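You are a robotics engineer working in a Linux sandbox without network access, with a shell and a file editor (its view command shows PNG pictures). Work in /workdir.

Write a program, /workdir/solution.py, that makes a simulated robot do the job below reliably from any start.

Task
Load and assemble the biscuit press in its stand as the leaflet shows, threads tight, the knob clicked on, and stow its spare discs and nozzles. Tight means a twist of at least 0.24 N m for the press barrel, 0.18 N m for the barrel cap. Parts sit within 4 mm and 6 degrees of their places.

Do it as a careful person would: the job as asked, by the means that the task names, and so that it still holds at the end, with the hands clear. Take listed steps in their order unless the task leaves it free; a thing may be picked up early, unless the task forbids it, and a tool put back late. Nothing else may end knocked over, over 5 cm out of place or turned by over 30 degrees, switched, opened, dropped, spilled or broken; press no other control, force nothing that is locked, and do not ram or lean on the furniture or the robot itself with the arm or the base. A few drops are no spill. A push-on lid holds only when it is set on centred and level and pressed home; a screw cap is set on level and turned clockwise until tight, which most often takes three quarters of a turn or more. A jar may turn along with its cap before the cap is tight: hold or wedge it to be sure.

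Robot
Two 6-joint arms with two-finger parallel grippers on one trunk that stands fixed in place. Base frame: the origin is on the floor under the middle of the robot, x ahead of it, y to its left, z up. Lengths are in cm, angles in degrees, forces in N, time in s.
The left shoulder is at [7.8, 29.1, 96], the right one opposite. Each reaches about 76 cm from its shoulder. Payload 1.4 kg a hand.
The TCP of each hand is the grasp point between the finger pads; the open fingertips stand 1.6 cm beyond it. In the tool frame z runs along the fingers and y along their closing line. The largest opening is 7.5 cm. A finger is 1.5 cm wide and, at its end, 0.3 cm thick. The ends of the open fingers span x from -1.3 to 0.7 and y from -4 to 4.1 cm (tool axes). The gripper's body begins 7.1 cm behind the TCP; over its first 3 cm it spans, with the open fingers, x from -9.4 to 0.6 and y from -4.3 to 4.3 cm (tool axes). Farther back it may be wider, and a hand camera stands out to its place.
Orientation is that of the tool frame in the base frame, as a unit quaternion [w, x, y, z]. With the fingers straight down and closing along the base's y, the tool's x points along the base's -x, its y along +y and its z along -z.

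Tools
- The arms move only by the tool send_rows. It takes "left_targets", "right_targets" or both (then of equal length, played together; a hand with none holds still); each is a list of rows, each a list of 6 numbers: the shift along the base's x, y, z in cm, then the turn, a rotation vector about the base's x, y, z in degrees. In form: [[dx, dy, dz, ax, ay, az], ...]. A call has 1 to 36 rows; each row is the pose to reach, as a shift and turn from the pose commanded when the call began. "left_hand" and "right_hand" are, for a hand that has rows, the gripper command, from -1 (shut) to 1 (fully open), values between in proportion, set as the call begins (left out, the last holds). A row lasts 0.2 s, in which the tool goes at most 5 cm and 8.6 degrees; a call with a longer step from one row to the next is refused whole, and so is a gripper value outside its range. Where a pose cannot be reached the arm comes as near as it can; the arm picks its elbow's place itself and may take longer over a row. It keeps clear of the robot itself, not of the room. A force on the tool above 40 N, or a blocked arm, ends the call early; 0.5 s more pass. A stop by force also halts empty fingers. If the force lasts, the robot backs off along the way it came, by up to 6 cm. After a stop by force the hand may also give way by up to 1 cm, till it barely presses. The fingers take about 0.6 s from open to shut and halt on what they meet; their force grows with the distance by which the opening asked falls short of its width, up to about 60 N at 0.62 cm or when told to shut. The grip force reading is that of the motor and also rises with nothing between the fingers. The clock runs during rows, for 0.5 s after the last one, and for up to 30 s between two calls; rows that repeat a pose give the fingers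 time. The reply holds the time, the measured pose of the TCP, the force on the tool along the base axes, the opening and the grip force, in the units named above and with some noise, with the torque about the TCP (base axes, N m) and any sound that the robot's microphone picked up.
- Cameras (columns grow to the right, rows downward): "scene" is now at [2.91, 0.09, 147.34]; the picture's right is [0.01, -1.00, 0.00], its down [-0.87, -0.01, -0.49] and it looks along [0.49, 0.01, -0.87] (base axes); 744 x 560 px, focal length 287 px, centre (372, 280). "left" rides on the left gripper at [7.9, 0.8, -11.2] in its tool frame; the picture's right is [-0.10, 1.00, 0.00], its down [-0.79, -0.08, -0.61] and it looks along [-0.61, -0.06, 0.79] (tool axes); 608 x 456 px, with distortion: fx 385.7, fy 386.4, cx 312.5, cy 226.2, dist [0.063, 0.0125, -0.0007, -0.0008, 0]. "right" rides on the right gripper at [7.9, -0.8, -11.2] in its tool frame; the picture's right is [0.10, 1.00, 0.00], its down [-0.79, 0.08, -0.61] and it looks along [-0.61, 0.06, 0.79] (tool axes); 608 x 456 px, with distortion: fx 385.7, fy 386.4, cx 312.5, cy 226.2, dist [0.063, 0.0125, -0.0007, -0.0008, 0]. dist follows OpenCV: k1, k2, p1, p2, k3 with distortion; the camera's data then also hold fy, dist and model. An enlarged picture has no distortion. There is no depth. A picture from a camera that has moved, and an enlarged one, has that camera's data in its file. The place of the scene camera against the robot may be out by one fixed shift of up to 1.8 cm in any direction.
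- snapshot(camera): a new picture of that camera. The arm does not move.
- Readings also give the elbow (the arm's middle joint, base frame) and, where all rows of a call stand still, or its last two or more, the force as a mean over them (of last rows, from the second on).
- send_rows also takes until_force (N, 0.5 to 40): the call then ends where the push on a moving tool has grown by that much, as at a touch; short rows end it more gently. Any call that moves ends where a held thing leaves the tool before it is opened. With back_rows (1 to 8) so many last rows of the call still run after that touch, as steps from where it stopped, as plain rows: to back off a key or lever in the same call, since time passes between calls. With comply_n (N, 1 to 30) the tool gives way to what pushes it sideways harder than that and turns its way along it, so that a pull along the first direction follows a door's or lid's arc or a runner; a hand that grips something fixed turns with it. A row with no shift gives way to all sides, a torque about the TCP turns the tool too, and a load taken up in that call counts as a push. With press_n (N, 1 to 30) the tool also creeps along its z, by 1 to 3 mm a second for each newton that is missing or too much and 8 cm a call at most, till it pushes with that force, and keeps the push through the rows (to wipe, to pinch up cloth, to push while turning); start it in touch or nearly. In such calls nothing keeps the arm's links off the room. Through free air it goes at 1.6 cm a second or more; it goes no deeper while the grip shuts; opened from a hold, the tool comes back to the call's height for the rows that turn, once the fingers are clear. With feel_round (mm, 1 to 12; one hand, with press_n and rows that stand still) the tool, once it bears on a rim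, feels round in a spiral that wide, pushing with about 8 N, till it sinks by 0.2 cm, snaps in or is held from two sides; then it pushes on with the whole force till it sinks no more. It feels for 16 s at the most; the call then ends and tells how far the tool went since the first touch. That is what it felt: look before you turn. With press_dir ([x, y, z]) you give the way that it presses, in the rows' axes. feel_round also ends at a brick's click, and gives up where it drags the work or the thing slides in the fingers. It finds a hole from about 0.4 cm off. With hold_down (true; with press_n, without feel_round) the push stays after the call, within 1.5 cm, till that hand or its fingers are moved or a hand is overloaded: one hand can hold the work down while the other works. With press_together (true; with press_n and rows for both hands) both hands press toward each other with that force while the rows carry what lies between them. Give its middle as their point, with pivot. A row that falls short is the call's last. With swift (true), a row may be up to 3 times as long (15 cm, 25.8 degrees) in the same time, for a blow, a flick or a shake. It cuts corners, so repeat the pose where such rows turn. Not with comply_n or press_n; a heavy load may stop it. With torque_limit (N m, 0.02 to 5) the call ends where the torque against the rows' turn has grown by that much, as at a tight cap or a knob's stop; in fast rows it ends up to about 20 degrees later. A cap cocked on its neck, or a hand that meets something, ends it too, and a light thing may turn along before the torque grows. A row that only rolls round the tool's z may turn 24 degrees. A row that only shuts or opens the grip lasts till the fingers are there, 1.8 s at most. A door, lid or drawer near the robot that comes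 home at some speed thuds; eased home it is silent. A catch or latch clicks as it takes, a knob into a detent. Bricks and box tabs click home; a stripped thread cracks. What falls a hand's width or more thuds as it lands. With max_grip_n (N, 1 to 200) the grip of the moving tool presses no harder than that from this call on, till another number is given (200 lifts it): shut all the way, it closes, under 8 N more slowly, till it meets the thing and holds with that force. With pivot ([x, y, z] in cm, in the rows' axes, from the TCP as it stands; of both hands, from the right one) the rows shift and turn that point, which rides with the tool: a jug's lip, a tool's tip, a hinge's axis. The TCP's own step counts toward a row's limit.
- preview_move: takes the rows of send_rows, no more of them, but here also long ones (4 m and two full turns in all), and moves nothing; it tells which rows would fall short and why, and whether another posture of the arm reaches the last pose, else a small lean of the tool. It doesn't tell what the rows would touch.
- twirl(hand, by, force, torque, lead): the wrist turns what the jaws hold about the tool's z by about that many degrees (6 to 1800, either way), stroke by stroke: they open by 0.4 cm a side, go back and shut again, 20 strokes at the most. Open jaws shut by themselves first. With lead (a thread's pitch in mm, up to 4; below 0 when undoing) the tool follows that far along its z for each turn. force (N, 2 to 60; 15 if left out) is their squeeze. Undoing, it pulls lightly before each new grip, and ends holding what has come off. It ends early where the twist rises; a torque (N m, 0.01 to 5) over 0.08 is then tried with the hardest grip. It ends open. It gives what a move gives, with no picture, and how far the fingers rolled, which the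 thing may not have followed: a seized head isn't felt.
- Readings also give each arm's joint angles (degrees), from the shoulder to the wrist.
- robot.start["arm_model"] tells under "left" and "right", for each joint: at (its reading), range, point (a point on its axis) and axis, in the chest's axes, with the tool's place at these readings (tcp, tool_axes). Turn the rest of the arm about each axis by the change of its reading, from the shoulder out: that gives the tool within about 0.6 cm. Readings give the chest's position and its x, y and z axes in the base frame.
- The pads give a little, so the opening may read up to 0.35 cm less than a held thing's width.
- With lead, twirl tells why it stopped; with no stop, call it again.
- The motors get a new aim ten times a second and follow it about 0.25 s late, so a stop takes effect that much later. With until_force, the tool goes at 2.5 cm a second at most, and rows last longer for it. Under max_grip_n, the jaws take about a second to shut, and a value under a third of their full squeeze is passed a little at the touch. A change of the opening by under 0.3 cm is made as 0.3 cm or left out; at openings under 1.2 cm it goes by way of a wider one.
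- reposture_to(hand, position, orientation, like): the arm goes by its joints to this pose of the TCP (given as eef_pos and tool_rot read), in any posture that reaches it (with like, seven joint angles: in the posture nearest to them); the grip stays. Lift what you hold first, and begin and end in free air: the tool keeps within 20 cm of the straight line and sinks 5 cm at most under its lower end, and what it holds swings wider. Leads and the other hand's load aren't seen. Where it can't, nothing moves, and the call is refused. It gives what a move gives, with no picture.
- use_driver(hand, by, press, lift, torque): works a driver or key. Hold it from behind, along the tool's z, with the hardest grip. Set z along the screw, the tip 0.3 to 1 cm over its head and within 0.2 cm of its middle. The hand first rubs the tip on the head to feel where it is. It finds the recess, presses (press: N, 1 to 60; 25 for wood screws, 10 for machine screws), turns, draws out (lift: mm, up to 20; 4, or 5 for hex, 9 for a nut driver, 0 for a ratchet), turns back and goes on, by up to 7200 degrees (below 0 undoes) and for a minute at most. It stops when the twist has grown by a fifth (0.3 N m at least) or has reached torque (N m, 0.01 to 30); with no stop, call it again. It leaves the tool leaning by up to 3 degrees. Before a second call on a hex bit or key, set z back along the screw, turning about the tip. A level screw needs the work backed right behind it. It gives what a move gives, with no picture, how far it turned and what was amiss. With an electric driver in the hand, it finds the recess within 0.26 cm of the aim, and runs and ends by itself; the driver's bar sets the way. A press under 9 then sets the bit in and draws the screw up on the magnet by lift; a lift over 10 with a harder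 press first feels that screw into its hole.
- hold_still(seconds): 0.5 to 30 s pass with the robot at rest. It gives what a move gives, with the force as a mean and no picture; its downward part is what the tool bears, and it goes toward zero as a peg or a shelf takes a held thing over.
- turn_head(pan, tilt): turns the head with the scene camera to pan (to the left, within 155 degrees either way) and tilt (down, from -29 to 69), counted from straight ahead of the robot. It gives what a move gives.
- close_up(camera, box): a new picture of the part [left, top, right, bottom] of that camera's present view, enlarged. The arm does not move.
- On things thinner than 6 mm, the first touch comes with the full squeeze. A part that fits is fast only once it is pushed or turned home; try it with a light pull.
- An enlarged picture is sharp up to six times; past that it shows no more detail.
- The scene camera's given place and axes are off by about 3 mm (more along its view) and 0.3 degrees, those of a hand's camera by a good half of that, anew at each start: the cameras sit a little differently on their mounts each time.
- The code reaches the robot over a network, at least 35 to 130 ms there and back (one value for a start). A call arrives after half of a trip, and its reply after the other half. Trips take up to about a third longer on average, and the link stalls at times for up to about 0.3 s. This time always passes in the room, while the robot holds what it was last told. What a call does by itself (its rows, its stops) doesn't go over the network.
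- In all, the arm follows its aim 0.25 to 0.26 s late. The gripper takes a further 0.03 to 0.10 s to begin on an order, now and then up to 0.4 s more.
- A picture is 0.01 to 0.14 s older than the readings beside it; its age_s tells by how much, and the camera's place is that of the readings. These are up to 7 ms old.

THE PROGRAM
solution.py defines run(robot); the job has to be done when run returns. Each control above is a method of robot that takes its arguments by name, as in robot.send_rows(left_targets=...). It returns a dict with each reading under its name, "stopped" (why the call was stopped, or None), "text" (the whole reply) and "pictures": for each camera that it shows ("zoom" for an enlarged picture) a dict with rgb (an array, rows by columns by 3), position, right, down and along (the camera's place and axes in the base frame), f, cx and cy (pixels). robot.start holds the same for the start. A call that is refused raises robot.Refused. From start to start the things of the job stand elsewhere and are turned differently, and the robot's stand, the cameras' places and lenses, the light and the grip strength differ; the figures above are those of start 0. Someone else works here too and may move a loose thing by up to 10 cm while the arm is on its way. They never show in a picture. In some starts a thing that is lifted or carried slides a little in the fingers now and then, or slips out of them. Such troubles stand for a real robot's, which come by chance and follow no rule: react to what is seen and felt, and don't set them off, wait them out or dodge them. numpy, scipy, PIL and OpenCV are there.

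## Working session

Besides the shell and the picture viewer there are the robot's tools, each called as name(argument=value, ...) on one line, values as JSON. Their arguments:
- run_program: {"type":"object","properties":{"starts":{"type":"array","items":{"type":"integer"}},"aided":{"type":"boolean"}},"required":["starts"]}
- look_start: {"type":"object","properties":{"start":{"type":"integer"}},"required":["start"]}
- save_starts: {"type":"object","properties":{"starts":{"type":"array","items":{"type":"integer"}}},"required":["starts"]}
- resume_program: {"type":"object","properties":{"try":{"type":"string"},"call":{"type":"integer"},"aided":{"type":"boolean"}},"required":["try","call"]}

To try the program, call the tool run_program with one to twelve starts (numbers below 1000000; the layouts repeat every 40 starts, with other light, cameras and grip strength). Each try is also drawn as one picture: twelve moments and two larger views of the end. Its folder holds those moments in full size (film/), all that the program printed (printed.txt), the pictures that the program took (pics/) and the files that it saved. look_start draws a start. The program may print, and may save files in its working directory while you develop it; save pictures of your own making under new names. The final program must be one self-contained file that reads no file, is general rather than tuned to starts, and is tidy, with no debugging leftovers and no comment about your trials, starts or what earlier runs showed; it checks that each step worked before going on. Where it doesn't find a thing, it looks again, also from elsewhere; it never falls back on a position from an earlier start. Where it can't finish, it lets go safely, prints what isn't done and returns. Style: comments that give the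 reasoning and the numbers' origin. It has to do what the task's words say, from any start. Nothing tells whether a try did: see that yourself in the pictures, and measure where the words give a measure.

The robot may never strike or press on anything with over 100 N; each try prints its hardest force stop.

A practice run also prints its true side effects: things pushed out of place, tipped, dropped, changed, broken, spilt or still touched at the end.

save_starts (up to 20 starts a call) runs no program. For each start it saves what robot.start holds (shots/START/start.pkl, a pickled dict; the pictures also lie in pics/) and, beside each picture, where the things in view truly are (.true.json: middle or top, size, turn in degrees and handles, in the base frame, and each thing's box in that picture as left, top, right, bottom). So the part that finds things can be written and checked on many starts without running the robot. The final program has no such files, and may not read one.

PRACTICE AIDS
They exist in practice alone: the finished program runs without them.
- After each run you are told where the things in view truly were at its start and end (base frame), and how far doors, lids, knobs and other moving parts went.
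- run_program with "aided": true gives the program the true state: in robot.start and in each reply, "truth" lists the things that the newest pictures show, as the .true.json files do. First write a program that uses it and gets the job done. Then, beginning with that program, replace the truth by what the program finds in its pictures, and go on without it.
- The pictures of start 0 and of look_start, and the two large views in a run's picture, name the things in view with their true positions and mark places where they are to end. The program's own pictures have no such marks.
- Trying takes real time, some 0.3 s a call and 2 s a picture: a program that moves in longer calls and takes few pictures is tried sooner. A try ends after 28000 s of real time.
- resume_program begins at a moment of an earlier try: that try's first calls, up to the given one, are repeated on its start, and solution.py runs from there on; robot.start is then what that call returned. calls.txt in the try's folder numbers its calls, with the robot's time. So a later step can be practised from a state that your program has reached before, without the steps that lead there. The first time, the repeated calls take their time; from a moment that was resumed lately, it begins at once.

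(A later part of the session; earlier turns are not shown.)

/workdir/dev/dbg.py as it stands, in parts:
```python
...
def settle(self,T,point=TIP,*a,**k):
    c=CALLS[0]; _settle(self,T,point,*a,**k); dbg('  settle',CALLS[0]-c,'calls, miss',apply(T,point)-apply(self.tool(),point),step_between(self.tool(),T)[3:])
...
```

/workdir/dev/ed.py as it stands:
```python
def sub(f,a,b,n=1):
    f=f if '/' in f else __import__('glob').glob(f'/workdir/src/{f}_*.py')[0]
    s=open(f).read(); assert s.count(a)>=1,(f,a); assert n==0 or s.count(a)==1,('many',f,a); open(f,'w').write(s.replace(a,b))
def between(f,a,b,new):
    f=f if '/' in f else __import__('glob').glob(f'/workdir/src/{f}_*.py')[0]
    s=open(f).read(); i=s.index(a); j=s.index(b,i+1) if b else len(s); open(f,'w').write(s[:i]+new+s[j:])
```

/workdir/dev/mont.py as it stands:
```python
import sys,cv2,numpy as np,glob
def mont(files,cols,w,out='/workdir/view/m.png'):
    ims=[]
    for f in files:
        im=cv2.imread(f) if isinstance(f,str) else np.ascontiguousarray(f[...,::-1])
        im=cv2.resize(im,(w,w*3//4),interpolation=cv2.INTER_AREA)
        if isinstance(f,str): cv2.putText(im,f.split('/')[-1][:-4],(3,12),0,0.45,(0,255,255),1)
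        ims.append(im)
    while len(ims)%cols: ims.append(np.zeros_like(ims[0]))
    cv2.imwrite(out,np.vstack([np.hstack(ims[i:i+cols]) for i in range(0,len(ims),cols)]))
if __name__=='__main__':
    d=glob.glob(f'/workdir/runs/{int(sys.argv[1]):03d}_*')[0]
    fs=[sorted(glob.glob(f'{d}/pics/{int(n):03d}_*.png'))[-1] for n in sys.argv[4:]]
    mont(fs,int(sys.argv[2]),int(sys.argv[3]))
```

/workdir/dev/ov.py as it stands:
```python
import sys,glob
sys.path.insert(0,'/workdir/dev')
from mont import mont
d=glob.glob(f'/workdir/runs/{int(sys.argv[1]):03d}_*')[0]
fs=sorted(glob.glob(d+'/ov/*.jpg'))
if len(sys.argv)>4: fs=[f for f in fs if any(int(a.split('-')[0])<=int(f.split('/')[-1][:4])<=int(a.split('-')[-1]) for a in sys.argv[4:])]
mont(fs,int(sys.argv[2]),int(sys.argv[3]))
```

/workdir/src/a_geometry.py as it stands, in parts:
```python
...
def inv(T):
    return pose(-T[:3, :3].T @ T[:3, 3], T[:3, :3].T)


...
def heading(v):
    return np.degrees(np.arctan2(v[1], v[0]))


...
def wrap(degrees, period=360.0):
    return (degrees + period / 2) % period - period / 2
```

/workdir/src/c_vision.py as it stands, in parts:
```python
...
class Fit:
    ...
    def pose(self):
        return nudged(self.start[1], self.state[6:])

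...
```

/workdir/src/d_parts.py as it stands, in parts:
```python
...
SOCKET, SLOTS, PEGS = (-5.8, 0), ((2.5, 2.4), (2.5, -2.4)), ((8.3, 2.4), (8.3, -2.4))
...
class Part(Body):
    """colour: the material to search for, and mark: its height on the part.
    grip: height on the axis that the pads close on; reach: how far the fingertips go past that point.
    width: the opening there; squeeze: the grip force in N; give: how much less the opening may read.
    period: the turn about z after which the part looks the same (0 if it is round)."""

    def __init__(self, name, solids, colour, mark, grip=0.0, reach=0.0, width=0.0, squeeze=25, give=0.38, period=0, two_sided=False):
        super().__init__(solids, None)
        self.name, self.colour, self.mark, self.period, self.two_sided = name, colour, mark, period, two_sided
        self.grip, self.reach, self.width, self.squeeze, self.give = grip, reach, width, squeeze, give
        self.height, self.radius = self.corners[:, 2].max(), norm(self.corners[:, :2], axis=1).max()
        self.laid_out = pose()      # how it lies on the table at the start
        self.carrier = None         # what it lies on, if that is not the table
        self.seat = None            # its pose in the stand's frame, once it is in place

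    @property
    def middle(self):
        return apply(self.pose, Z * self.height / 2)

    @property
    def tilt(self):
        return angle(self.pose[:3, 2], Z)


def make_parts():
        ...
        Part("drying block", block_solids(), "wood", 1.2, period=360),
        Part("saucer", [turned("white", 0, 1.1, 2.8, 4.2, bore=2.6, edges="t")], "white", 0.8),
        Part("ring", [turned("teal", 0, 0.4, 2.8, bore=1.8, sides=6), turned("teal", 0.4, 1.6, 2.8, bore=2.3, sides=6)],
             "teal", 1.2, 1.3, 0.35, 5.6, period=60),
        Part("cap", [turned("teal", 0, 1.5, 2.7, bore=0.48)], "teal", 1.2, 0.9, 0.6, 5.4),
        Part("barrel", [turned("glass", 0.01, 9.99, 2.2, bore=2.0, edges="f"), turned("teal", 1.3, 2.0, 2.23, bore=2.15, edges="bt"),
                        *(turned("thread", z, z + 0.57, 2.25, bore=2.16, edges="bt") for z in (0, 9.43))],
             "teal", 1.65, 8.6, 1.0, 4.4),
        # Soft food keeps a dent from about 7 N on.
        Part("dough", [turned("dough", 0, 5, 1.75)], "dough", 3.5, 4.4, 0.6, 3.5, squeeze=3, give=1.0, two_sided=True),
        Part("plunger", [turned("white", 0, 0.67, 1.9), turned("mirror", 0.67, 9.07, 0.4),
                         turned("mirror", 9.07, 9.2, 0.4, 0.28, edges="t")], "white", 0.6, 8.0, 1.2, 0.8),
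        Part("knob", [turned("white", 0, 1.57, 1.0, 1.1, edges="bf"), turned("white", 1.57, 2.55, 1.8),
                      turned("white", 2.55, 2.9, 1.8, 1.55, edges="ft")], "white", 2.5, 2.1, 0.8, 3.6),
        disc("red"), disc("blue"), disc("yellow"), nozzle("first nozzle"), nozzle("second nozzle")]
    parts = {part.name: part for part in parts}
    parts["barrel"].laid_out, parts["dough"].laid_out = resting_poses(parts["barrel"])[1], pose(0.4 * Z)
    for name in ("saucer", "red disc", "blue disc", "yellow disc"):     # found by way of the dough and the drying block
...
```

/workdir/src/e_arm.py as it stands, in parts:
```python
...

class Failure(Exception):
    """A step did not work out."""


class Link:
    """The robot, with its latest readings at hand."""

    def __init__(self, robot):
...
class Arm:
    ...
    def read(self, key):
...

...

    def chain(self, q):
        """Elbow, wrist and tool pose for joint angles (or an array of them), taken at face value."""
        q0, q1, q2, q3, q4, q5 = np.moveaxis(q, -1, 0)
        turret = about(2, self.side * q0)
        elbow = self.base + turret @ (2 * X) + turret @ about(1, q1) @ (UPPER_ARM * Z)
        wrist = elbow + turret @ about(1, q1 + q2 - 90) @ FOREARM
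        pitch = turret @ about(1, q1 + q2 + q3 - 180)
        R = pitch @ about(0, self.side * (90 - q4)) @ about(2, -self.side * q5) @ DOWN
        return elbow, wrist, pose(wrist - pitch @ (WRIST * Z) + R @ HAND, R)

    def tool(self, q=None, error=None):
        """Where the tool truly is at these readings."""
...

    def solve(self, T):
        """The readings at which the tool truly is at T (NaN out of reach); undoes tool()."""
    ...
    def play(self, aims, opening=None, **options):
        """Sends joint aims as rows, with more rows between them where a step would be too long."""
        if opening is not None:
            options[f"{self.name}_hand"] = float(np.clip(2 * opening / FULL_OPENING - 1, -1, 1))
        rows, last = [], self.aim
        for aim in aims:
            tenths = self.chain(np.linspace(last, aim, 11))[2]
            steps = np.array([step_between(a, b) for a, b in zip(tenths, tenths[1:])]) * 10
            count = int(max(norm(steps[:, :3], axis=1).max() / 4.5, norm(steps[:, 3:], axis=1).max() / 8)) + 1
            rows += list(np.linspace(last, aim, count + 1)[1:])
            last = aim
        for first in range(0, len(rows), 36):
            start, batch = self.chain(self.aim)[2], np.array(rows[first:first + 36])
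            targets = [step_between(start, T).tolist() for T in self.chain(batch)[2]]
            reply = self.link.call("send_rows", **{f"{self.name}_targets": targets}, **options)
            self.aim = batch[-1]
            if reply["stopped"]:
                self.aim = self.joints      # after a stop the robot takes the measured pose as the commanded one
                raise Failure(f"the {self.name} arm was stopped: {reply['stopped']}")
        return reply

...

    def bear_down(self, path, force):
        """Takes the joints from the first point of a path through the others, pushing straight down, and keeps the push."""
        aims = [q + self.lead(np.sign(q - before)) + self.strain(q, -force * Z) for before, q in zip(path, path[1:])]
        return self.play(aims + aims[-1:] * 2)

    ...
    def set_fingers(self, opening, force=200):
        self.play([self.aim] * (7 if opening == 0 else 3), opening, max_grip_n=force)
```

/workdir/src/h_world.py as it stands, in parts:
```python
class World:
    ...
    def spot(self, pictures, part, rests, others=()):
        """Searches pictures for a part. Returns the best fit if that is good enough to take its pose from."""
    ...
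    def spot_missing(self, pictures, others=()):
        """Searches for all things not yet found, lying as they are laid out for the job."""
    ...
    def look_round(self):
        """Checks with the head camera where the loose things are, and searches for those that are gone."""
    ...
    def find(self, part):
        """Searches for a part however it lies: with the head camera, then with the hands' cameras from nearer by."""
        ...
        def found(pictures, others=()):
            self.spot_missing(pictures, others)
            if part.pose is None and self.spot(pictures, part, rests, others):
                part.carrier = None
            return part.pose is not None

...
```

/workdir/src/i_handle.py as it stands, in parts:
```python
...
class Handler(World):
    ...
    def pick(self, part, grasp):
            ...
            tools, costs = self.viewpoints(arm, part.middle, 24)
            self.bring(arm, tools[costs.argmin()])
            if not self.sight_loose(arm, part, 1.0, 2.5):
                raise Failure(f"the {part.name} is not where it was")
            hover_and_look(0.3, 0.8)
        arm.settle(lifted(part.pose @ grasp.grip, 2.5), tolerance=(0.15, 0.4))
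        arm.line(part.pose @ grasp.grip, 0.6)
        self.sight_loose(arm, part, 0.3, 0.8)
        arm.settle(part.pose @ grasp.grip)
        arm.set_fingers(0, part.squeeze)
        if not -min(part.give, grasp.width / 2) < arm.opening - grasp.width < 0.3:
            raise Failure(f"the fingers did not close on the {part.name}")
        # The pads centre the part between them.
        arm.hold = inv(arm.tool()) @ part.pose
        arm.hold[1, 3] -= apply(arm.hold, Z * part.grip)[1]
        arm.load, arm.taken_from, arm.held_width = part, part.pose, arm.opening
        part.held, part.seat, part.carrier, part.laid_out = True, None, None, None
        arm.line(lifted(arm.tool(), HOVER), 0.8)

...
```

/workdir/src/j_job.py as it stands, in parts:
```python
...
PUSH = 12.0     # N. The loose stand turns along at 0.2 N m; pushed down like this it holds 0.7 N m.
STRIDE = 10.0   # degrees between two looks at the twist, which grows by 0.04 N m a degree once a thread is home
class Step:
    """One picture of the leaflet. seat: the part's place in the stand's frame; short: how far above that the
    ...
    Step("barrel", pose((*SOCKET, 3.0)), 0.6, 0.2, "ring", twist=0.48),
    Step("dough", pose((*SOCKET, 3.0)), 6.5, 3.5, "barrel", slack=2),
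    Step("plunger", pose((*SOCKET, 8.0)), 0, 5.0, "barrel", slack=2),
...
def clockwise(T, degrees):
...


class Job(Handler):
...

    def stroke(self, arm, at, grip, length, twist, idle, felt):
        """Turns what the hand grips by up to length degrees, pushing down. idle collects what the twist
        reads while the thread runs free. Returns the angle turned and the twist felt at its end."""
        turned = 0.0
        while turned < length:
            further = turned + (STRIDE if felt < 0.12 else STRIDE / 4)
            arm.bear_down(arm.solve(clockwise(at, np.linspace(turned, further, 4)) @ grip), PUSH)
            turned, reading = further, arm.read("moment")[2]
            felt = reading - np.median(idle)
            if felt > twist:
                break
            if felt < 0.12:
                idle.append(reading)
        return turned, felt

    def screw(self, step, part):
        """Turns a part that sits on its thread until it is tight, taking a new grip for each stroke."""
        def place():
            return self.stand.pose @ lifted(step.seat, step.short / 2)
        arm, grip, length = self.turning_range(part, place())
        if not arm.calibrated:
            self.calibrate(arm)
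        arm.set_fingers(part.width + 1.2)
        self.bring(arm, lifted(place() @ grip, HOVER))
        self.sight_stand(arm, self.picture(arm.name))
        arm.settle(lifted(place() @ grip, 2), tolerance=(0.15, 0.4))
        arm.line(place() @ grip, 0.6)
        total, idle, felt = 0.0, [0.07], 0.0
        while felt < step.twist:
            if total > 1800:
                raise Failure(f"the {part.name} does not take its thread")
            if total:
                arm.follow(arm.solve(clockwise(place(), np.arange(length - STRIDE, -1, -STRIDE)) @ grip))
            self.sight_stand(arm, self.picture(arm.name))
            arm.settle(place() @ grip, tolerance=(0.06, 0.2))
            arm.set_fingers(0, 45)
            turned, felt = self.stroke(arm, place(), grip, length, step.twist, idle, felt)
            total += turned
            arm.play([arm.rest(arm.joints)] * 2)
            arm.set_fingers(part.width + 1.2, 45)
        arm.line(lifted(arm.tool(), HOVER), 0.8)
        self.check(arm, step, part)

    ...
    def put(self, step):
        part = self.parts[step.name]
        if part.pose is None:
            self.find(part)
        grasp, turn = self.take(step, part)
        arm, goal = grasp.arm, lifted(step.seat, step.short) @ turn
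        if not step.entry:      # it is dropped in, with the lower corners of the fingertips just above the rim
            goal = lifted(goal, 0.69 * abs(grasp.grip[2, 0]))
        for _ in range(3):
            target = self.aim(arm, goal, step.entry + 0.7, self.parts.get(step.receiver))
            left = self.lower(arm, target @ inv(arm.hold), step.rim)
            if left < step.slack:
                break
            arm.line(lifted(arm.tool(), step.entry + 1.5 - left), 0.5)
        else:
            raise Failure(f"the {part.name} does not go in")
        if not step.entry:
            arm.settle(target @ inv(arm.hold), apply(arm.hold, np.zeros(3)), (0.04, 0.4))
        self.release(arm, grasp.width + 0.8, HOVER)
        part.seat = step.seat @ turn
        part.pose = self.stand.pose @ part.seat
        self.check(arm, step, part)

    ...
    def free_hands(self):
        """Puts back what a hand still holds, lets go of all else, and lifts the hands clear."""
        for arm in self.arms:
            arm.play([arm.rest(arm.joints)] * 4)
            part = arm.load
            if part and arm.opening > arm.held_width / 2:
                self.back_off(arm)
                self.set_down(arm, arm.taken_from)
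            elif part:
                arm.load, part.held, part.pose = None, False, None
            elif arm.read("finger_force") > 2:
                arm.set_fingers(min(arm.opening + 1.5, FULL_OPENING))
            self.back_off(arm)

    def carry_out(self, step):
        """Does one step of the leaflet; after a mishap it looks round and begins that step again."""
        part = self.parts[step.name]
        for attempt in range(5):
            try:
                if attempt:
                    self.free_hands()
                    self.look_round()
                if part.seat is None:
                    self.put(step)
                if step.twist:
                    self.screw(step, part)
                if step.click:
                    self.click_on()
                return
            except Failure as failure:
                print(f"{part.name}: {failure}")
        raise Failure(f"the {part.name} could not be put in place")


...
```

```bash
cd /workdir; cat src/a_geometry.py src/b_shapes.py; cat dev/dbg.py dev/exp11.py dev/log.sh dev/mk.sh; cat dev/resume.txt
```

```text
import cv2
import numpy as np
from scipy.linalg import block_diag
from scipy.ndimage import distance_transform_edt
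from scipy.spatial import ConvexHull
from scipy.spatial.distance import cdist
from scipy.spatial.transform import Rotation

# ---------------------------------------------------------------------------
# Geometry. Lengths are in cm and angles in degrees; a pose is a 4 x 4 matrix.
# ---------------------------------------------------------------------------

X, Y, Z = np.eye(3)
norm = np.linalg.norm


def unit(v):
    return v / (norm(v, axis=-1, keepdims=True) + 1e-12)


def rot(vector):
    return Rotation.from_rotvec(np.radians(vector)).as_matrix()


def rotvec(R):
    return np.degrees(Rotation.from_matrix(R[:3, :3]).as_rotvec())


def about(axis, degrees):
    """Rotations about the x, y or z axis (0, 1, 2) by an angle or an array of angles."""
    c, s = np.cos(np.radians(degrees)), np.sin(np.radians(degrees))
    i, j = (axis + 1) % 3, (axis + 2) % 3
    R = np.zeros((*np.shape(degrees), 3, 3))
    R[..., axis, axis], R[..., i, i], R[..., j, j], R[..., j, i], R[..., i, j] = 1, c, c, s, -s
    return R


def pose(p=(0, 0, 0), R=np.eye(3)):
    T = np.zeros((*np.broadcast_shapes(np.shape(p)[:-1], R.shape[:-2]), 4, 4))
    T[..., :3, :3], T[..., :3, 3], T[..., 3, 3] = R, p, 1
    return T


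def upright(p, yaw=0.0):
    return pose(p, about(2, yaw))


def inv(T):
    return pose(-T[:3, :3].T @ T[:3, 3], T[:3, :3].T)


def apply(T, points):
    points = np.asarray(points, float)
    return points @ np.swapaxes(T[..., :3, :3], -1, -2) + (T[..., None, :3, 3] if T.ndim > 2 else T[:3, 3])


def nudged(T, step):
    """T shifted by step[:3] and turned about its own origin by the rotation vector step[3:]."""
    return pose(T[..., :3, 3] + step[:3], rot(step[3:]) @ T[..., :3, :3])


def step_between(A, B):
    """The step that nudges pose A into pose B."""
    return np.r_[B[:3, 3] - A[:3, 3], rotvec(B[:3, :3] @ A[:3, :3].T)]


def lifted(T, height):
    return pose(Z * height) @ T


def heading(v):
    return np.degrees(np.arctan2(v[1], v[0]))


def angle(a, b):
    return np.degrees(np.arccos(np.clip(unit(a) @ unit(b), -1, 1)))


def angle_from_down(directions):
    return np.degrees(np.arccos(np.clip(-directions[..., 2], -1, 1)))


def swing(a, b):
    """The least rotation that takes direction a to direction b."""
    return rot(unit(np.cross(a, b)) * angle(a, b))


def wrap(degrees, period=360.0):
    return (degrees + period / 2) % period - period / 2


# ---------------------------------------------------------------------------
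# Shapes. A part is a list of solids; a solid is a convex body, perhaps with a
# convex bore through it, and knows the edges that a camera can see of it.
# ---------------------------------------------------------------------------


class Solid:
    def __init__(self, material, planes, corners, bore=None):
        self.material, self.planes, self.corners, self.bore = material, planes, corners, bore
        self.middle = corners.mean(0)
        self.radius = norm(corners - self.middle, axis=1).max()
        self.lines, self.circles, self.flanks = [], [], []

    def hit(self, origin, rays):
        """Distance along each ray to this solid (inf for a miss) and the face's normal there."""
        enter, leave, face, _ = ray_span(self.planes, origin, rays)
        normal = self.planes[face, :3]
        if self.bore is not None:
            bore_in, bore_out, _, wall = ray_span(self.bore, origin, rays)
            inside = (bore_in < enter) & (enter < bore_out)
            enter = np.where(inside, bore_out, enter)
            normal = np.where(inside[:, None], -self.bore[wall, :3], normal)
        return np.where((enter < leave) & (enter > 0), enter, np.inf), normal


def ray_span(planes, origin, rays):
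    """Where rays enter and leave the convex body {x: n.x <= d}, and through which planes."""
    slope = rays @ planes[:, :3].T + 1e-12
    reach = (planes[:, 3] - planes[:, :3] @ origin) / slope
    enter, leave = np.where(slope < 0, reach, -1e9), np.where(slope > 0, reach, 1e9)
    return enter.max(1), leave.min(1), enter.argmax(1), leave.argmin(1)


def block(material, centre, size):
    centre, half = np.array(centre, float), np.array(size) / 2
    signs = np.array([(i, j, k) for i in (-1, 1) for j in (-1, 1) for k in (-1, 1)])
    planes = np.array([[*(s * a), s * a @ centre + a @ half] for a in np.eye(3) for s in (-1, 1)])
    solid = Solid(material, planes, centre + signs * half)
    solid.lines = [(solid.corners[i], solid.corners[j]) for i in range(8) for j in range(i)
                   if np.abs(signs[i] - signs[j]).sum() == 2]
    return solid


def ring_points(radius, z, count, at=(0, 0), phase=0.0):
    a = np.radians(phase + np.arange(count) * 360 / count)
    return np.c_[at[0] + radius * np.cos(a), at[1] + radius * np.sin(a), np.full(count, float(z))]


def turned(material, z0, z1, r0, r1=None, bore=0.0, at=(0, 0), sides=0, bore_sides=0, edges="bft"):
    """A cylinder or cone about z or, with sides, a prism with r0 from its axis to a flat.
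    edges names those worth fitting: b(ottom), f(lank), t(op)."""
    r1 = r0 if r1 is None else r1

    def walls(flats, low, high, scale):
        """Round walls are 24-sided ones that lie just within the solid, so they hide none of its edges."""
        scale = 1 if flats else scale
        n = ring_points(1, scale * (low - high) / (z1 - z0), flats or 24)
        return np.c_[n, scale * low + n[:, :2] @ at + n[:, 2] * z0] / norm(n[0])

    def corners(count, radius, z):
        return ring_points(radius / np.cos(np.pi / count), z, count, at, 180 / count)

    count = sides or 24
    planes = np.vstack([walls(sides, r0, r1, 0.99), [[0, 0, 1, z1], [0, 0, -1, -z0]]])
    solid = Solid(material, planes, np.vstack([corners(count, r0, z0), corners(count, r1, z1)]),
                  walls(bore_sides, bore, bore, 1) if bore else None)
    for key, z, outer in (("b", z0, r0), ("t", z1, r1)):
        for radius, flats in ((outer, sides), (bore, bore_sides)):
            if key in edges and flats and radius:
                points = corners(flats, radius, z)
                solid.lines += list(zip(points, np.roll(points, 1, 0)))
            elif key in edges and radius:
                solid.circles.append((np.array([*at, z]), radius))
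    if "f" in edges and sides:
        solid.lines += list(zip(corners(sides, r0, z0), corners(sides, r1, z1)))
    elif "f" in edges:
        solid.flanks.append((np.array([*at, z0]), r0, z1 - z0, r1))
    return solid


def hull(material, points):
    points = np.array(points, float)
    equations = np.unique(ConvexHull(points).equations.round(6), axis=0)
    return Solid(material, equations * [1, 1, 1, -1], points)


def edge_samples(solids, eye, spacing):
    """Points along all edges and outlines as seen from eye (in the part's frame), their tangents,
    and whether each lies on a smooth flank."""
    points, tangents, smooth = [], [], []
    for solid in solids:
        lines = [(a, b, False) for a, b in solid.lines]
        for foot, r0, height, r1 in solid.flanks:
            to_eye = eye - foot
            cosine = (r0 + (r1 - r0) * to_eye[2] / height) / norm(to_eye[:2])
            for side in (-1, 1) if abs(cosine) < 1 else ():
                out = rot(Z * (heading(to_eye) + side * np.degrees(np.arccos(cosine)))) @ X
                lines.append((foot + r0 * out, foot + r1 * out + height * Z, True))
        for a, b, flank in lines:
            count = int(norm(b - a) / spacing + 0.5)
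            points.append(a + np.outer((np.arange(count) + 0.5) / max(count, 1), b - a))
            tangents.append(np.tile(unit(b - a), (count, 1)))
            smooth += [flank] * count
        for centre, radius in solid.circles:
            out = ring_points(1, 0, max(16, int(2 * np.pi * radius / spacing)))
            points.append(centre + radius * out)
            tangents.append(np.cross(Z, out))
            smooth += [False] * len(out)
    return np.vstack(points), np.vstack(tangents), np.array(smooth)


# ---- development wrappers ----
import pickle,time,os,traceback,sys,glob
exec(open('/workdir/dev/draw.py').read())
np.set_printoptions(precision=2,suppress=True,linewidth=200)
LOGF=open('dbg.txt','w'); CALLS=[0]; W=[None]; FITS=[]; TIMES={}; T0=time.time()
_print=print
def dbg(*a): _print(f'[{CALLS[0]}]',*a,file=LOGF,flush=True)
_call=Link.call
def call(self,control,**k):
    t0=time.time(); r=_call(self,control,**k); TIMES[control]=TIMES.get(control,np.zeros(2))+(1,time.time()-t0)
    if control!='preview_move': CALLS[0]+=1
    if r.get('stopped') or 'sound' in r.get('text','').lower() or 'hear' in r.get('text','').lower(): dbg('TEXT',control,r.get('stopped'),[l for l in r['text'].split('\n') if not l.startswith(('left_','right_','chest','head','t:'))])
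    return r
Link.call=call
def wrapfit(name):
    f=getattr(World,name)
    def g(self,arm,picture,*a,**k):
        del FITS[:]; n=0; r=f(self,arm,picture,*a,**k)
        ft=max(FITS[n:],key=lambda x:x.score) if FITS[n:] else None
        if ft is not None:
            dbg(' ',name,getattr(ft.body,'name','?'),r,f'sc {ft.score:.2f} seen {ft.seen:.0f} cam',ft.state[:6],'body',ft.state[6:])
            if name!='sight_fingers':
                cv2.imwrite(f'ov/{CALLS[0]:04d}.png',np.asarray(picture.shot['rgb'])[...,::-1])
                pickle.dump(dict(shot={k:v for k,v in picture.shot.items() if k!='rgb'},hue=self.hues[arm.name],start=ft.start,prior=ft.prior,state=ft.state,score=ft.score,truth=self.link.reading.get('truth'),stand=self.stand.pose,result=(r,ft.body.pose),name=ft.body.name,held=ft.body.held,opening=arm.opening,
                    others=[(getattr(b,'name','hand'),b.pose,b.held) for b in ft.others]),open(f"ov/{CALLS[0]:04d}_{len(picture.__dict__.get('dbgfits',[]))}.pkl",'wb'))
            picture.__dict__.setdefault('dbgfits',[]).append(ft)
            cv2.imwrite(f'ov/{CALLS[0]:04d}_{arm.name[0]}.jpg',overlay(picture.dbgfits,1.5,crop=False)[...,::-1])
        del FITS[:]
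        return r
    setattr(World,name,g)
os.makedirs('ov',exist_ok=True)
_refine=Fit.refine
def refine(self):
    _refine(self); FITS.append(self); del FITS[:-40]; return self
Fit.refine=refine
wrapfit('sight'); wrapfit('sight_fingers'); wrapfit('sight_load')
VERB=[False]
_follow=Arm.follow
def follow(self,path,*a,**k):
    r=_follow(self,path,*a,**k)
    if VERB[0]: dbg('   follow at',(self.tool()@self.hold)[:3,3] if self.load else apply(self.tool(),TIP),'miss',step_between(self.tool(),self.tool(path[-1])),'F',self.read('contact_force'))
    return r
Arm.follow=follow
_settle=Arm.settle
def settle(self,T,point=TIP,*a,**k):
    c=CALLS[0]; _settle(self,T,point,*a,**k); dbg('  settle',CALLS[0]-c,'calls, miss',apply(T,point)-apply(self.tool(),point),step_between(self.tool(),T)[3:])
Arm.settle=settle
_sf=Arm.set_fingers
def sf(self,o,*a,**k):
    _sf(self,o,*a,**k); dbg('  fingers',o,'->',self.opening,self.read('finger_force'))
Arm.set_fingers=sf
def save(w,tag):
    st=dict(calls=CALLS[0],hues=w.hues,room={k:v for k,v in w.room.__dict__.items() if k not in('parts','busy')},overview=(w.overview.shot,w.overview.table_hue),
        parts={n:{k:(v.name if k=='carrier' and v else v) for k,v in p.__dict__.items() if k in('pose','seat','held','carrier','laid_out')} for n,p in w.parts.items()},
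        arms=[{k:(v.name if k=='load' and v else v) for k,v in a.__dict__.items() if k!='link'} for a in w.arms],
        extra={k:v for k,v in w.__dict__.items() if isinstance(v,(int,float,set,bool,np.ndarray))})
    pickle.dump(st,open(f'state_{CALLS[0]}.pkl','wb')); dbg('SAVED',tag)
def restore(cls,robot,path):
    st=pickle.load(open(path,'rb'))
    pics=robot.start.get('pictures',{})
    for n in('left','right'): pics.setdefault(n,st['overview'][0])
    robot.start['pictures']=pics
    for k,v in (('chest position',[0.02,-0.02,96.0]),): robot.start.setdefault(k,v)
    w=cls(robot); w.hues=st['hues']; w.room.__dict__.update(st['room']); w.overview=Picture(*st['overview']); CALLS[0]=st['calls']; w.__dict__.update(st['extra'])
    for n,d in st['parts'].items(): w.parts[n].__dict__.update(d); w.parts[n].carrier=w.parts.get(d.get('carrier'))
    for a,d in zip(w.arms,st['arms']):
        a.__dict__.update(d); a.load=w.parts[d['load']] if d['load'] else None
    return w

def begin(cls,robot):
    if robot.start['t']>0:
        path=open('/workdir/dev/resume.txt').read().strip(); return restore(cls,robot,glob.glob('/workdir/runs/'+path)[0])
    w=cls(robot); w.survey(); dbg({n:(p.middle.round(1).tolist() if p.pose is not None else None) for n,p in w.parts.items()}); save(w,'survey'); return w
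def tr(r,names):
    return ' '.join(f"{t['name'][-6:]}{t['centre']}y{t['yaw']:.0f}t{t['tilt']}" for t in r.get('truth',[]) if any(n in t['name'] for n in names))
def wraplog(cls,name,verb=False,show=lambda r:r):
    f=getattr(cls,name)
    def g(self,*a,**k):
        old=VERB[0]; VERB[0]=verb or old; t=time.process_time()
        try: r=f(self,*a,**k)
        finally: VERB[0]=old
        dbg(name,show(r),f'{time.process_time()-t:.1f}s'); return r
    setattr(cls,name,g)
wraplog(Handler,'lower',True); wraplog(Job,'stroke'); wraplog(Job,'turning_range',show=lambda r:(r[0].name,angle(r[1][:3,2],-Z),r[2]))
wraplog(Job,'take',show=lambda r:(r[0].arm.name,round(r[0].cost,1),'tilt',angle((r[0].target@r[0].grip)[:3,2],-Z).round()))
_bd=Arm.bear_down
def bd(self,path,force):
    r=_bd(self,path,force); dbg('   bear',force,'z',self.tool()[2,3].round(2),'lag',(path[-1]-self.joints)[5].round(2),'F',self.read('contact_force'),'M',self.read('moment')); return r
Arm.bear_down=bd
def print(*a): _print(*a); dbg('PRINT',*a)
wraplog(World,'look_round',show=lambda r:{n[:6]:(p.middle.round().astype(int).tolist() if p.pose is not None else None) for n,p in W[0].parts.items() if p.seat is None}); wraplog(World,'find'); wraplog(Job,'push_knob')
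_co=Job.carry_out
def co(self,step):
    if step.name in self.done: return
    _co(self,step); p=self.parts[step.name]; self.done.add(step.name)
    dbg('DONE',step.name,f"t={self.link.reading['t']:.0f}",tr(self.link.reading,[step.name.split()[-1]])); save(self,step.name)
Job.carry_out=co
_run=run; _Job=Job
def run(robot):
    global Job
    def make(robot):
        w=W[0]=begin(_Job,robot); w.survey=lambda:None; w.__dict__.setdefault('done',set()); return w
    Job=make
    try: _run(robot)
    except Exception: dbg(traceback.format_exc())
    dbg('TIMES',{k:v.round().tolist() for k,v in TIMES.items()},'cpu',round(time.process_time()),'wall',round(time.time()-T0))
    if W[0]:
        try:
            r=W[0].link.call('snapshot',camera='scene'); cv2.imwrite('end.png',np.asarray(W[0].enlarged(W[0].stand.middle+(4,0,0),(12,16)).shot['rgb'])[...,::-1])
        except Exception: pass
#!/bin/bash
# log.sh RUN [from to] : brief or full dbg log
f=$(ls -d /workdir/runs/$(printf %03d $1)_*${S:+start$S} | head -1)/dbg.txt
if [ -z "$2" ]; then grep -v -e '   bear' -e 'follow at' -e '  sight' -e '  settle' -e '  fingers' -e '^  File' -e '^    ' -e SAVED $f | sed 's/np.float64//g' | cut -c1-220
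else awk -F'[][]' -v a=$2 -v b=$3 '($2>=a&&$2<=b)' $f | sed 's/np.float64//g; s/  */ /g' | cut -c1-200; fi
#!/bin/bash
# usage: mk.sh [dev file]  -> solution.py
cd /workdir; cat src/[a-z]_*.py > solution.py
for f in "$@"; do cat $f >> solution.py; done
python3 -c "compile(open('/workdir/solution.py').read(),'s','exec')"
030_*/state_86.pkl
```

```bash
cd /workdir; cat dev/ed.py; cat > /tmp/e1.py <<'EOF'
exec(open('/workdir/dev/ed.py').read())
sub('d','''    width: the opening there; squeeze: the grip force in N; give: how much less the opening may read.
''','''    width: the opening there; squeeze: the grip force in N; pinch: the opening to ask for, if the part is soft.
''')
sub('d','squeeze=25, give=0.38, period=0','squeeze=25, pinch=0.0, period=0')
sub('d','self.grip, self.reach, self.width, self.squeeze, self.give = grip, reach, width, squeeze, give','self.grip, self.reach, self.width, self.squeeze, self.pinch = grip, reach, width, squeeze, pinch')
sub('d','''        # Soft food keeps a dent from about 7 N on.
        Part("dough", [turned("dough", 0, 5, 1.75)], "dough", 3.5, 4.4, 0.6, 3.5, squeeze=3, give=1.0, two_sided=True),''',
'''        # Soft food keeps a dent from about 7 N on; the roll pushes back with half of that when pinched by 0.5 cm.
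        Part("dough", [turned("dough", 0, 5, 1.75)], "dough", 3.5, 3.3, 0.8, 3.5, squeeze=5, pinch=3.0, two_sided=True),''')
sub('e','''class Failure(Exception):
    """A step did not work out."""
''','''class Failure(Exception):
    """A step did not work out."""


class Stopped(Failure):
    """The robot ended a move early."""
''')
sub('e','raise Failure(f"the {self.name} arm was stopped','raise Stopped(f"the {self.name} arm was stopped')
sub('e','''    def chain(self, q):''','''    def grips(self, width):
        """Whether the fingers press on something of about this width. The pads give by up to 0.35 cm."""
        return self.read("finger_force") > 1.5 and -min(0.4, width / 2) < self.opening - width < 0.4

    def chain(self, q):''')
sub('e','def bear_down(self, path, force):','def bear_down(self, path, force, **options):')
sub('e','return self.play(aims + aims[-1:] * 2)','return self.play(aims + aims[-1:] * 2, **options)')
sub('e','self.play([self.aim] * (7 if opening == 0 else 3), opening, max_grip_n=force)','self.play([self.aim] * (7 if opening < self.opening and force < 200 else 3), opening, max_grip_n=force)')
sub('i','''        arm.set_fingers(0, part.squeeze)
        if not -min(part.give, grasp.width / 2) < arm.opening - grasp.width < 0.3:''','''        arm.set_fingers(part.pinch, part.squeeze)
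        if not arm.grips(part.pinch or grasp.width):''')
sub('i','''        arm.settle(part.pose @ grasp.grip)
''','''        arm.settle(part.pose @ grasp.grip, tolerance=(0.1, 0.15))
''')
sub('j','Step("dough", pose((*SOCKET, 3.0)), 6.5, 3.5, "barrel", slack=2)','Step("dough", pose((*SOCKET, 3.0)), 8.0, 2.0, "barrel", slack=0.8)')
between('j','    def stroke(self','    def screw(self','''    def stroke(self, arm, at, grip, length, twist, idle, felt):
        """Turns what the hand grips by up to length degrees, pushing down: in one go while the thread runs free,
        then bit by bit. idle collects what the twist reads on a free thread. Returns the angle and the twist at the end."""
        turned, stride = 0.0, length
        while turned < length and felt < twist:
            further = min(turned + (stride if felt < 0.12 else STRIDE / 4), length)
            path = arm.solve(clockwise(at, np.linspace(turned, further, max(int((further - turned) / 5), 3) + 1)) @ grip)
            try:
                arm.bear_down(path, PUSH, **{"torque_limit": 0.2} if further - turned > STRIDE else {})
            except Stopped:
                if further - turned <= STRIDE:
                    raise
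                turned, stride = max(-wrap(heading((inv(at) @ arm.tool() @ inv(grip))[:3, 0]) + 90) + 90, 0), STRIDE
                continue
            turned, reading = further, arm.read("moment")[2]
            felt = reading - np.median(idle)
            if felt < 0.12:
                idle.append(reading)
        return turned, felt

''')
sub('j','np.arange(length - STRIDE, -1, -STRIDE)','np.linspace(length, 0, int(length / 7) + 2)[1:]')
sub('j','arm.settle(place() @ grip, tolerance=(0.06, 0.2))','arm.settle(place() @ grip, tolerance=(0.1, 0.2))')
sub('j','''            if part and arm.opening > arm.held_width / 2:''','''            if part and arm.grips(arm.held_width):''')
sub('j','''        if part.pose is None:
            self.find(part)
        grasp, turn''','''        grasp, turn''')
sub('j','''                if attempt:
                    self.free_hands()
                    self.look_round()
''','''                if attempt or part.pose is None:
                    self.free_hands()
                    self.find(part)
''')
sub('h','''            self.spot_missing(pictures, others)
            if part.pose is None and self.spot(pictures, part, rests, others):''','''            if others:
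                self.spot_missing(pictures, others)
            if part.pose is None and self.spot(pictures, part, rests, others):''')
EOF
python3 /tmp/e1.py; sed -i 's/def bd(self,path,force):/def bd(self,path,force,**k):/; s/r=_bd(self,path,force);/r=_bd(self,path,force,**k);/' dev/exp11.py; echo '031_*/state_347.pkl' > dev/resume.txt; dev/mk.sh dev/dbg.py dev/exp11.py; grep -n "set_fingers(0" src/*
```

```text
def sub(f,a,b,n=1):
    f=f if '/' in f else __import__('glob').glob(f'/workdir/src/{f}_*.py')[0]
    s=open(f).read(); assert s.count(a)>=1,(f,a); assert n==0 or s.count(a)==1,('many',f,a); open(f,'w').write(s.replace(a,b))
def between(f,a,b,new):
    f=f if '/' in f else __import__('glob').glob(f'/workdir/src/{f}_*.py')[0]
    s=open(f).read(); i=s.index(a); j=s.index(b,i+1) if b else len(s); open(f,'w').write(s[:i]+new+s[j:])
src/j_job.py:94:            arm.set_fingers(0, 45)
src/j_job.py:132:        arm.set_fingers(0)
src/j_job.py:152:        arm.set_fingers(0, 20)
```

resume_program(try="031_start1", call=347, aided=true)

```text
start 1: the program ran to its end; ended at 832 s after 115 calls; force stops 0; side effects: press dough broken; picture: runs/032_start1/film.png
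truly, at the start (base frame, cm): press stand middle [49.5, -2.2, 74.9], turned -102.0 degrees; six-sided end ring middle [32.3, 18.6, 73.8], turned -115.0 degrees; pattern disc middle [39.7, -21.3, 75.4], turned -76.0 degrees; pattern disc middle [43.5, -27.8, 76.4], turned -76.0 degrees; pattern disc middle [39.2, -28.9, 76.4], turned -76.0 degrees; chilled dough roll middle [32.7, 5.4, 75.9], turned 81.0 degrees; plunger middle [48.5, 17.3, 77.6], turned 163.0 degrees; piping nozzle middle [33.2, -9.8, 74.9], turned 10.0 degrees; piping nozzle middle [39.3, -8.5, 74.9], turned 8.0 degrees; press barrel middle [55.5, 27.6, 75.3], turned 158.0 degrees; barrel cap middle [41.2, 34.7, 73.7], turned 164.0 degrees; plunger knob middle [33.1, 28.0, 74.4], turned 79.0 degrees; saucer middle [32.7, 5.4, 73.6], turned 81.0 degrees; drying block middle [40.6, -25.0, 74.4], turned -76.0 degrees; leaflet middle [67.9, -1.0, 86.3], turned -90.0 degrees; pineapple biscuit middle [32.3, 48.6, 74.5], turned -70.0 degrees
truly, at the end (base frame, cm): press stand middle [49.2, -2.0, 74.9], turned -105.0 degrees; six-sided end ring middle [50.7, 3.6, 76.0], turned -168.0 degrees; pattern disc middle [50.7, 3.5, 75.8], turned -109.0 degrees; pattern disc middle [43.5, -27.8, 76.4], turned -76.0 degrees; pattern disc middle [39.2, -28.9, 76.4], turned -76.0 degrees; chilled dough roll middle [33.7, 6.3, 75.9], turned 90.0 degrees; plunger middle [48.5, 17.3, 77.6], turned 163.0 degrees; piping nozzle middle [33.2, -9.8, 74.9], turned 10.0 degrees; piping nozzle middle [39.3, -8.5, 74.9], turned 8.0 degrees; press barrel middle [50.7, 3.6, 81.0], turned 54.0 degrees; barrel cap middle [41.2, 34.7, 73.7], turned 164.0 degrees; plunger knob middle [33.1, 28.0, 74.4], turned 79.0 degrees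; pineapple biscuit middle [32.3, 48.6, 74.5], turned -70.0 degrees; pineapple biscuit middle [32.3, 54.5, 74.5], turned -110.0 degrees; pineapple biscuit middle [38.2, 48.6, 74.5], turned 170.0 degrees; pineapple biscuit middle [32.3, 60.4, 74.5], turned -150.0 degrees
dough: the fingers did not close on the dough
dough: the left arm was stopped: stopped in row 4 (left hand): the held thing left the tool; the commanded pose is now the measured one
dough: the left arm was stopped: stopped in row 4 (left hand): the held thing left the tool; the commanded pose is now the measured one
dough: the fingers did not close on the dough
dough: the fingers did not close on the dough
Stopped because the dough could not be put in place. Not done: dough, plunger, cap, knob, blue disc, yellow disc, first nozzle, second nozzle.
```

```bash
cd /workdir; dev/log.sh 32 347 420; cat runs/032_start1/printed.txt | tail -5; ls runs/032_start1 runs/032_start1/ov | head -60
```

```text
[348] fingers 5.5 -> 5.65 0.1
[350] sight dough True sc 0.75 seen 25 cam [ 0.12 -0.08 0.63 0.16 0.31 0.02] body [-0.02 -0.34 -0.03 -0.08 -0.3 -0.5 ]
[352] sight dough True sc 0.66 seen 26 cam [ 0.04 0.07 0.34 0.49 -0.21 -0.01] body [-0.23 -0.27 -0.01 -0.33 0.22 -2.14]
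[354] settle 2 calls, miss [ 0.06 0.07 -0.2 ] [ 0.05 -0.13 -0.22]
[356] sight dough True sc 0.54 seen 26 cam [ 0.05 0.06 0.01 0.17 -0.2 -0.01] body [-0.27 -0.29 0. -0.14 0.2 -1.21]
[361] settle 5 calls, miss [-0.01 0.09 -0.02] [ 0.36 -0.14 0.07]
[362] fingers 3.0 -> 2.95 1.0
[362] PRINT dough: the fingers did not close on the dough
[372] look_round {'stand': [50, -1, 76], 'drying': [42, -24, 75], 'saucer': [33, 5, 74], 'cap': [42, 35, 75], 'dough': [34, 7, 77], 'plunge': [49, 18, 78], 'knob': [34, 29, 75], 'blue d': [40, -28, 77
[372] find None 1.1s
[373] fingers 5.5 -> 5.44 0.1
[375] sight dough True sc 0.75 seen 23 cam [ 0.08 0.01 0.39 -0.15 0.31 0.01] body [ 0.33 -0.18 -0.02 0.16 -0.34 1.14]
[377] sight dough True sc 0.79 seen 20 cam [ 0.12 0.07 0.11 0.06 -0.11 -0.01] body [-0.39 -0.26 -0. -0. 0.06 -0.33]
[379] settle 2 calls, miss [-0.14 -0.02 0.25] [ 0.14 -0.1 -0.32]
[381] sight dough True sc 0.63 seen 21 cam [ 0.03 0.02 -0.13 -0.11 0.01 -0. ] body [-0.07 -0.09 0.01 0.13 -0. 0.21]
[382] settle 1 calls, miss [-0.07 -0.01 0.14] [ 0.5 -0.16 0.18]
[383] TEXT send_rows stopped in row 4 (left hand): the held thing left the tool; the commanded pose is now the measured one ["left joints allow a turn about the tool's z of: [10.0, -220.0]", 'stopped 
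[383] PRINT dough: the left arm was stopped: stopped in row 4 (left hand): the held thing left the tool; the commanded pose is now the measured one
[385] fingers 4.45 -> 4.43 0.0
[394] look_round {'stand': [50, -1, 76], 'drying': [42, -24, 75], 'saucer': [33, 5, 74], 'cap': [42, 35, 75], 'dough': [34, 7, 77], 'plunge': [49, 18, 78], 'knob': [34, 29, 75], 'blue d': [40, -28, 77
[394] find None 1.1s
[395] fingers 5.5 -> 5.54 0.0
[397] sight dough True sc 0.79 seen 23 cam [ 0.04 -0.01 0.3 -0.01 0.19 0. ] body [ 0.26 -0.26 -0.02 0.03 -0.22 -0.26]
[399] sight dough True sc 0.66 seen 22 cam [ 0.08 0.05 0.08 0.09 -0.14 -0.01] body [-0.32 -0.2 -0. -0.04 0.08 -1.18]
[400] settle 1 calls, miss [ 0.05 -0.03 0.05] [ 0.04 -0.2 0.02]
[402] sight dough True sc 0.51 seen 23 cam [ 0.06 0.07 0.17 0.29 -0.15 -0.01] body [-0.33 -0.35 -0.01 -0.28 0.14 -0.8 ]
[404] settle 2 calls, miss [-0.02 -0.02 0.02] [-0.01 -0.08 -0.01]
[405] TEXT send_rows stopped in row 4 (left hand): the held thing left the tool; the commanded pose is now the measured one ["left joints allow a turn about the tool's z of: [10.0, -230.0]", 'stopped 
[405] PRINT dough: the left arm was stopped: stopped in row 4 (left hand): the held thing left the tool; the commanded pose is now the measured one
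[415] look_round {'stand': [50, -1, 76], 'drying': [42, -24, 75], 'saucer': [32, 4, 74], 'cap': [42, 35, 75], 'dough': None, 'plunge': [49, 18, 78], 'knob': [34, 29, 75], 'blue d': [40, -28, 77], 'yel
[419] find None 5.5s
[420] fingers 5.5 -> 5.51 0.0
dough: the left arm was stopped: stopped in row 4 (left hand): the held thing left the tool; the commanded pose is now the measured one
dough: the left arm was stopped: stopped in row 4 (left hand): the held thing left the tool; the commanded pose is now the measured one
dough: the fingers did not close on the dough
dough: the fingers did not close on the dough
Stopped because the dough could not be put in place. Not done: dough, plunger, cap, knob, blue disc, yellow disc, first nozzle, second nozzle.
runs/032_start1:
calls.txt
dbg.txt
end.png
film
film.png
ov
pics
printed.txt
solution.py

runs/032_start1/ov:
0350.png
0350_0.pkl
0350_l.jpg
0352.png
0352_0.pkl
0352_l.jpg
0356.png
0356_0.pkl
0356_l.jpg
0375.png
0375_0.pkl
0375_l.jpg
0377.png
0377_0.pkl
0377_l.jpg
0381.png
0381_0.pkl
0381_l.jpg
0397.png
0397_0.pkl
0397_l.jpg
0399.png
0399_0.pkl
0399_l.jpg
0402.png
0402_0.pkl
0402_l.jpg
0422.png
0422_0.pkl
0422_l.jpg
0424.png
0424_0.pkl
0424_l.jpg
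0428.png
0428_0.pkl
0428_l.jpg
0448.png
0448_0.pkl
0448_l.jpg
0451.png
0451_0.pkl
0451_l.jpg
```

```bash
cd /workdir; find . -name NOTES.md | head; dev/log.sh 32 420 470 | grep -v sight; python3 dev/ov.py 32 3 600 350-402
```

```text
./NOTES.md
[420] fingers 5.5 -> 5.51 0.0
[426] settle 2 calls, miss [ 0.09 -0.11 -0.2 ] [-0.03 -0.88 -0.35]
[430] settle 2 calls, miss [-0.04 -0.01 -0.04] [ 0.07 -0.2 -0.01]
[431] fingers 3.0 -> 3.13 0.1
[431] PRINT dough: the fingers did not close on the dough
[441] look_round {'stand': [50, -1, 76], 'drying': [42, -24, 75], 'saucer': [32, 4, 74], 'cap': [42, 35, 75], 'dough': None, 'plunge': [49, 18, 78], 'knob': [34, 29, 75], 'blue d': [40, -28, 77], 'yel
[445] find None 4.8s
[446] fingers 5.5 -> 5.51 0.0
[449] settle 1 calls, miss [ 0.05 -0.02 -0.01] [-0.01 0.16 -0.37]
[453] settle 2 calls, miss [-0.01 -0.09 -0.03] [-0.14 -0.04 -0.08]
[454] fingers 3.0 -> 3.13 0.0
[454] PRINT dough: the fingers did not close on the dough
[454] PRINT Stopped because the dough could not be put in place. Not done: dough, plunger, cap, knob, blue disc, yellow disc, first nozzle, second nozzle.
[460] TIMES {'send_rows': [79.0, 83.0], 'snapshot': [18.0, 12.0], 'close_up': [16.0, 9.0]} cpu 15 wall 510
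```

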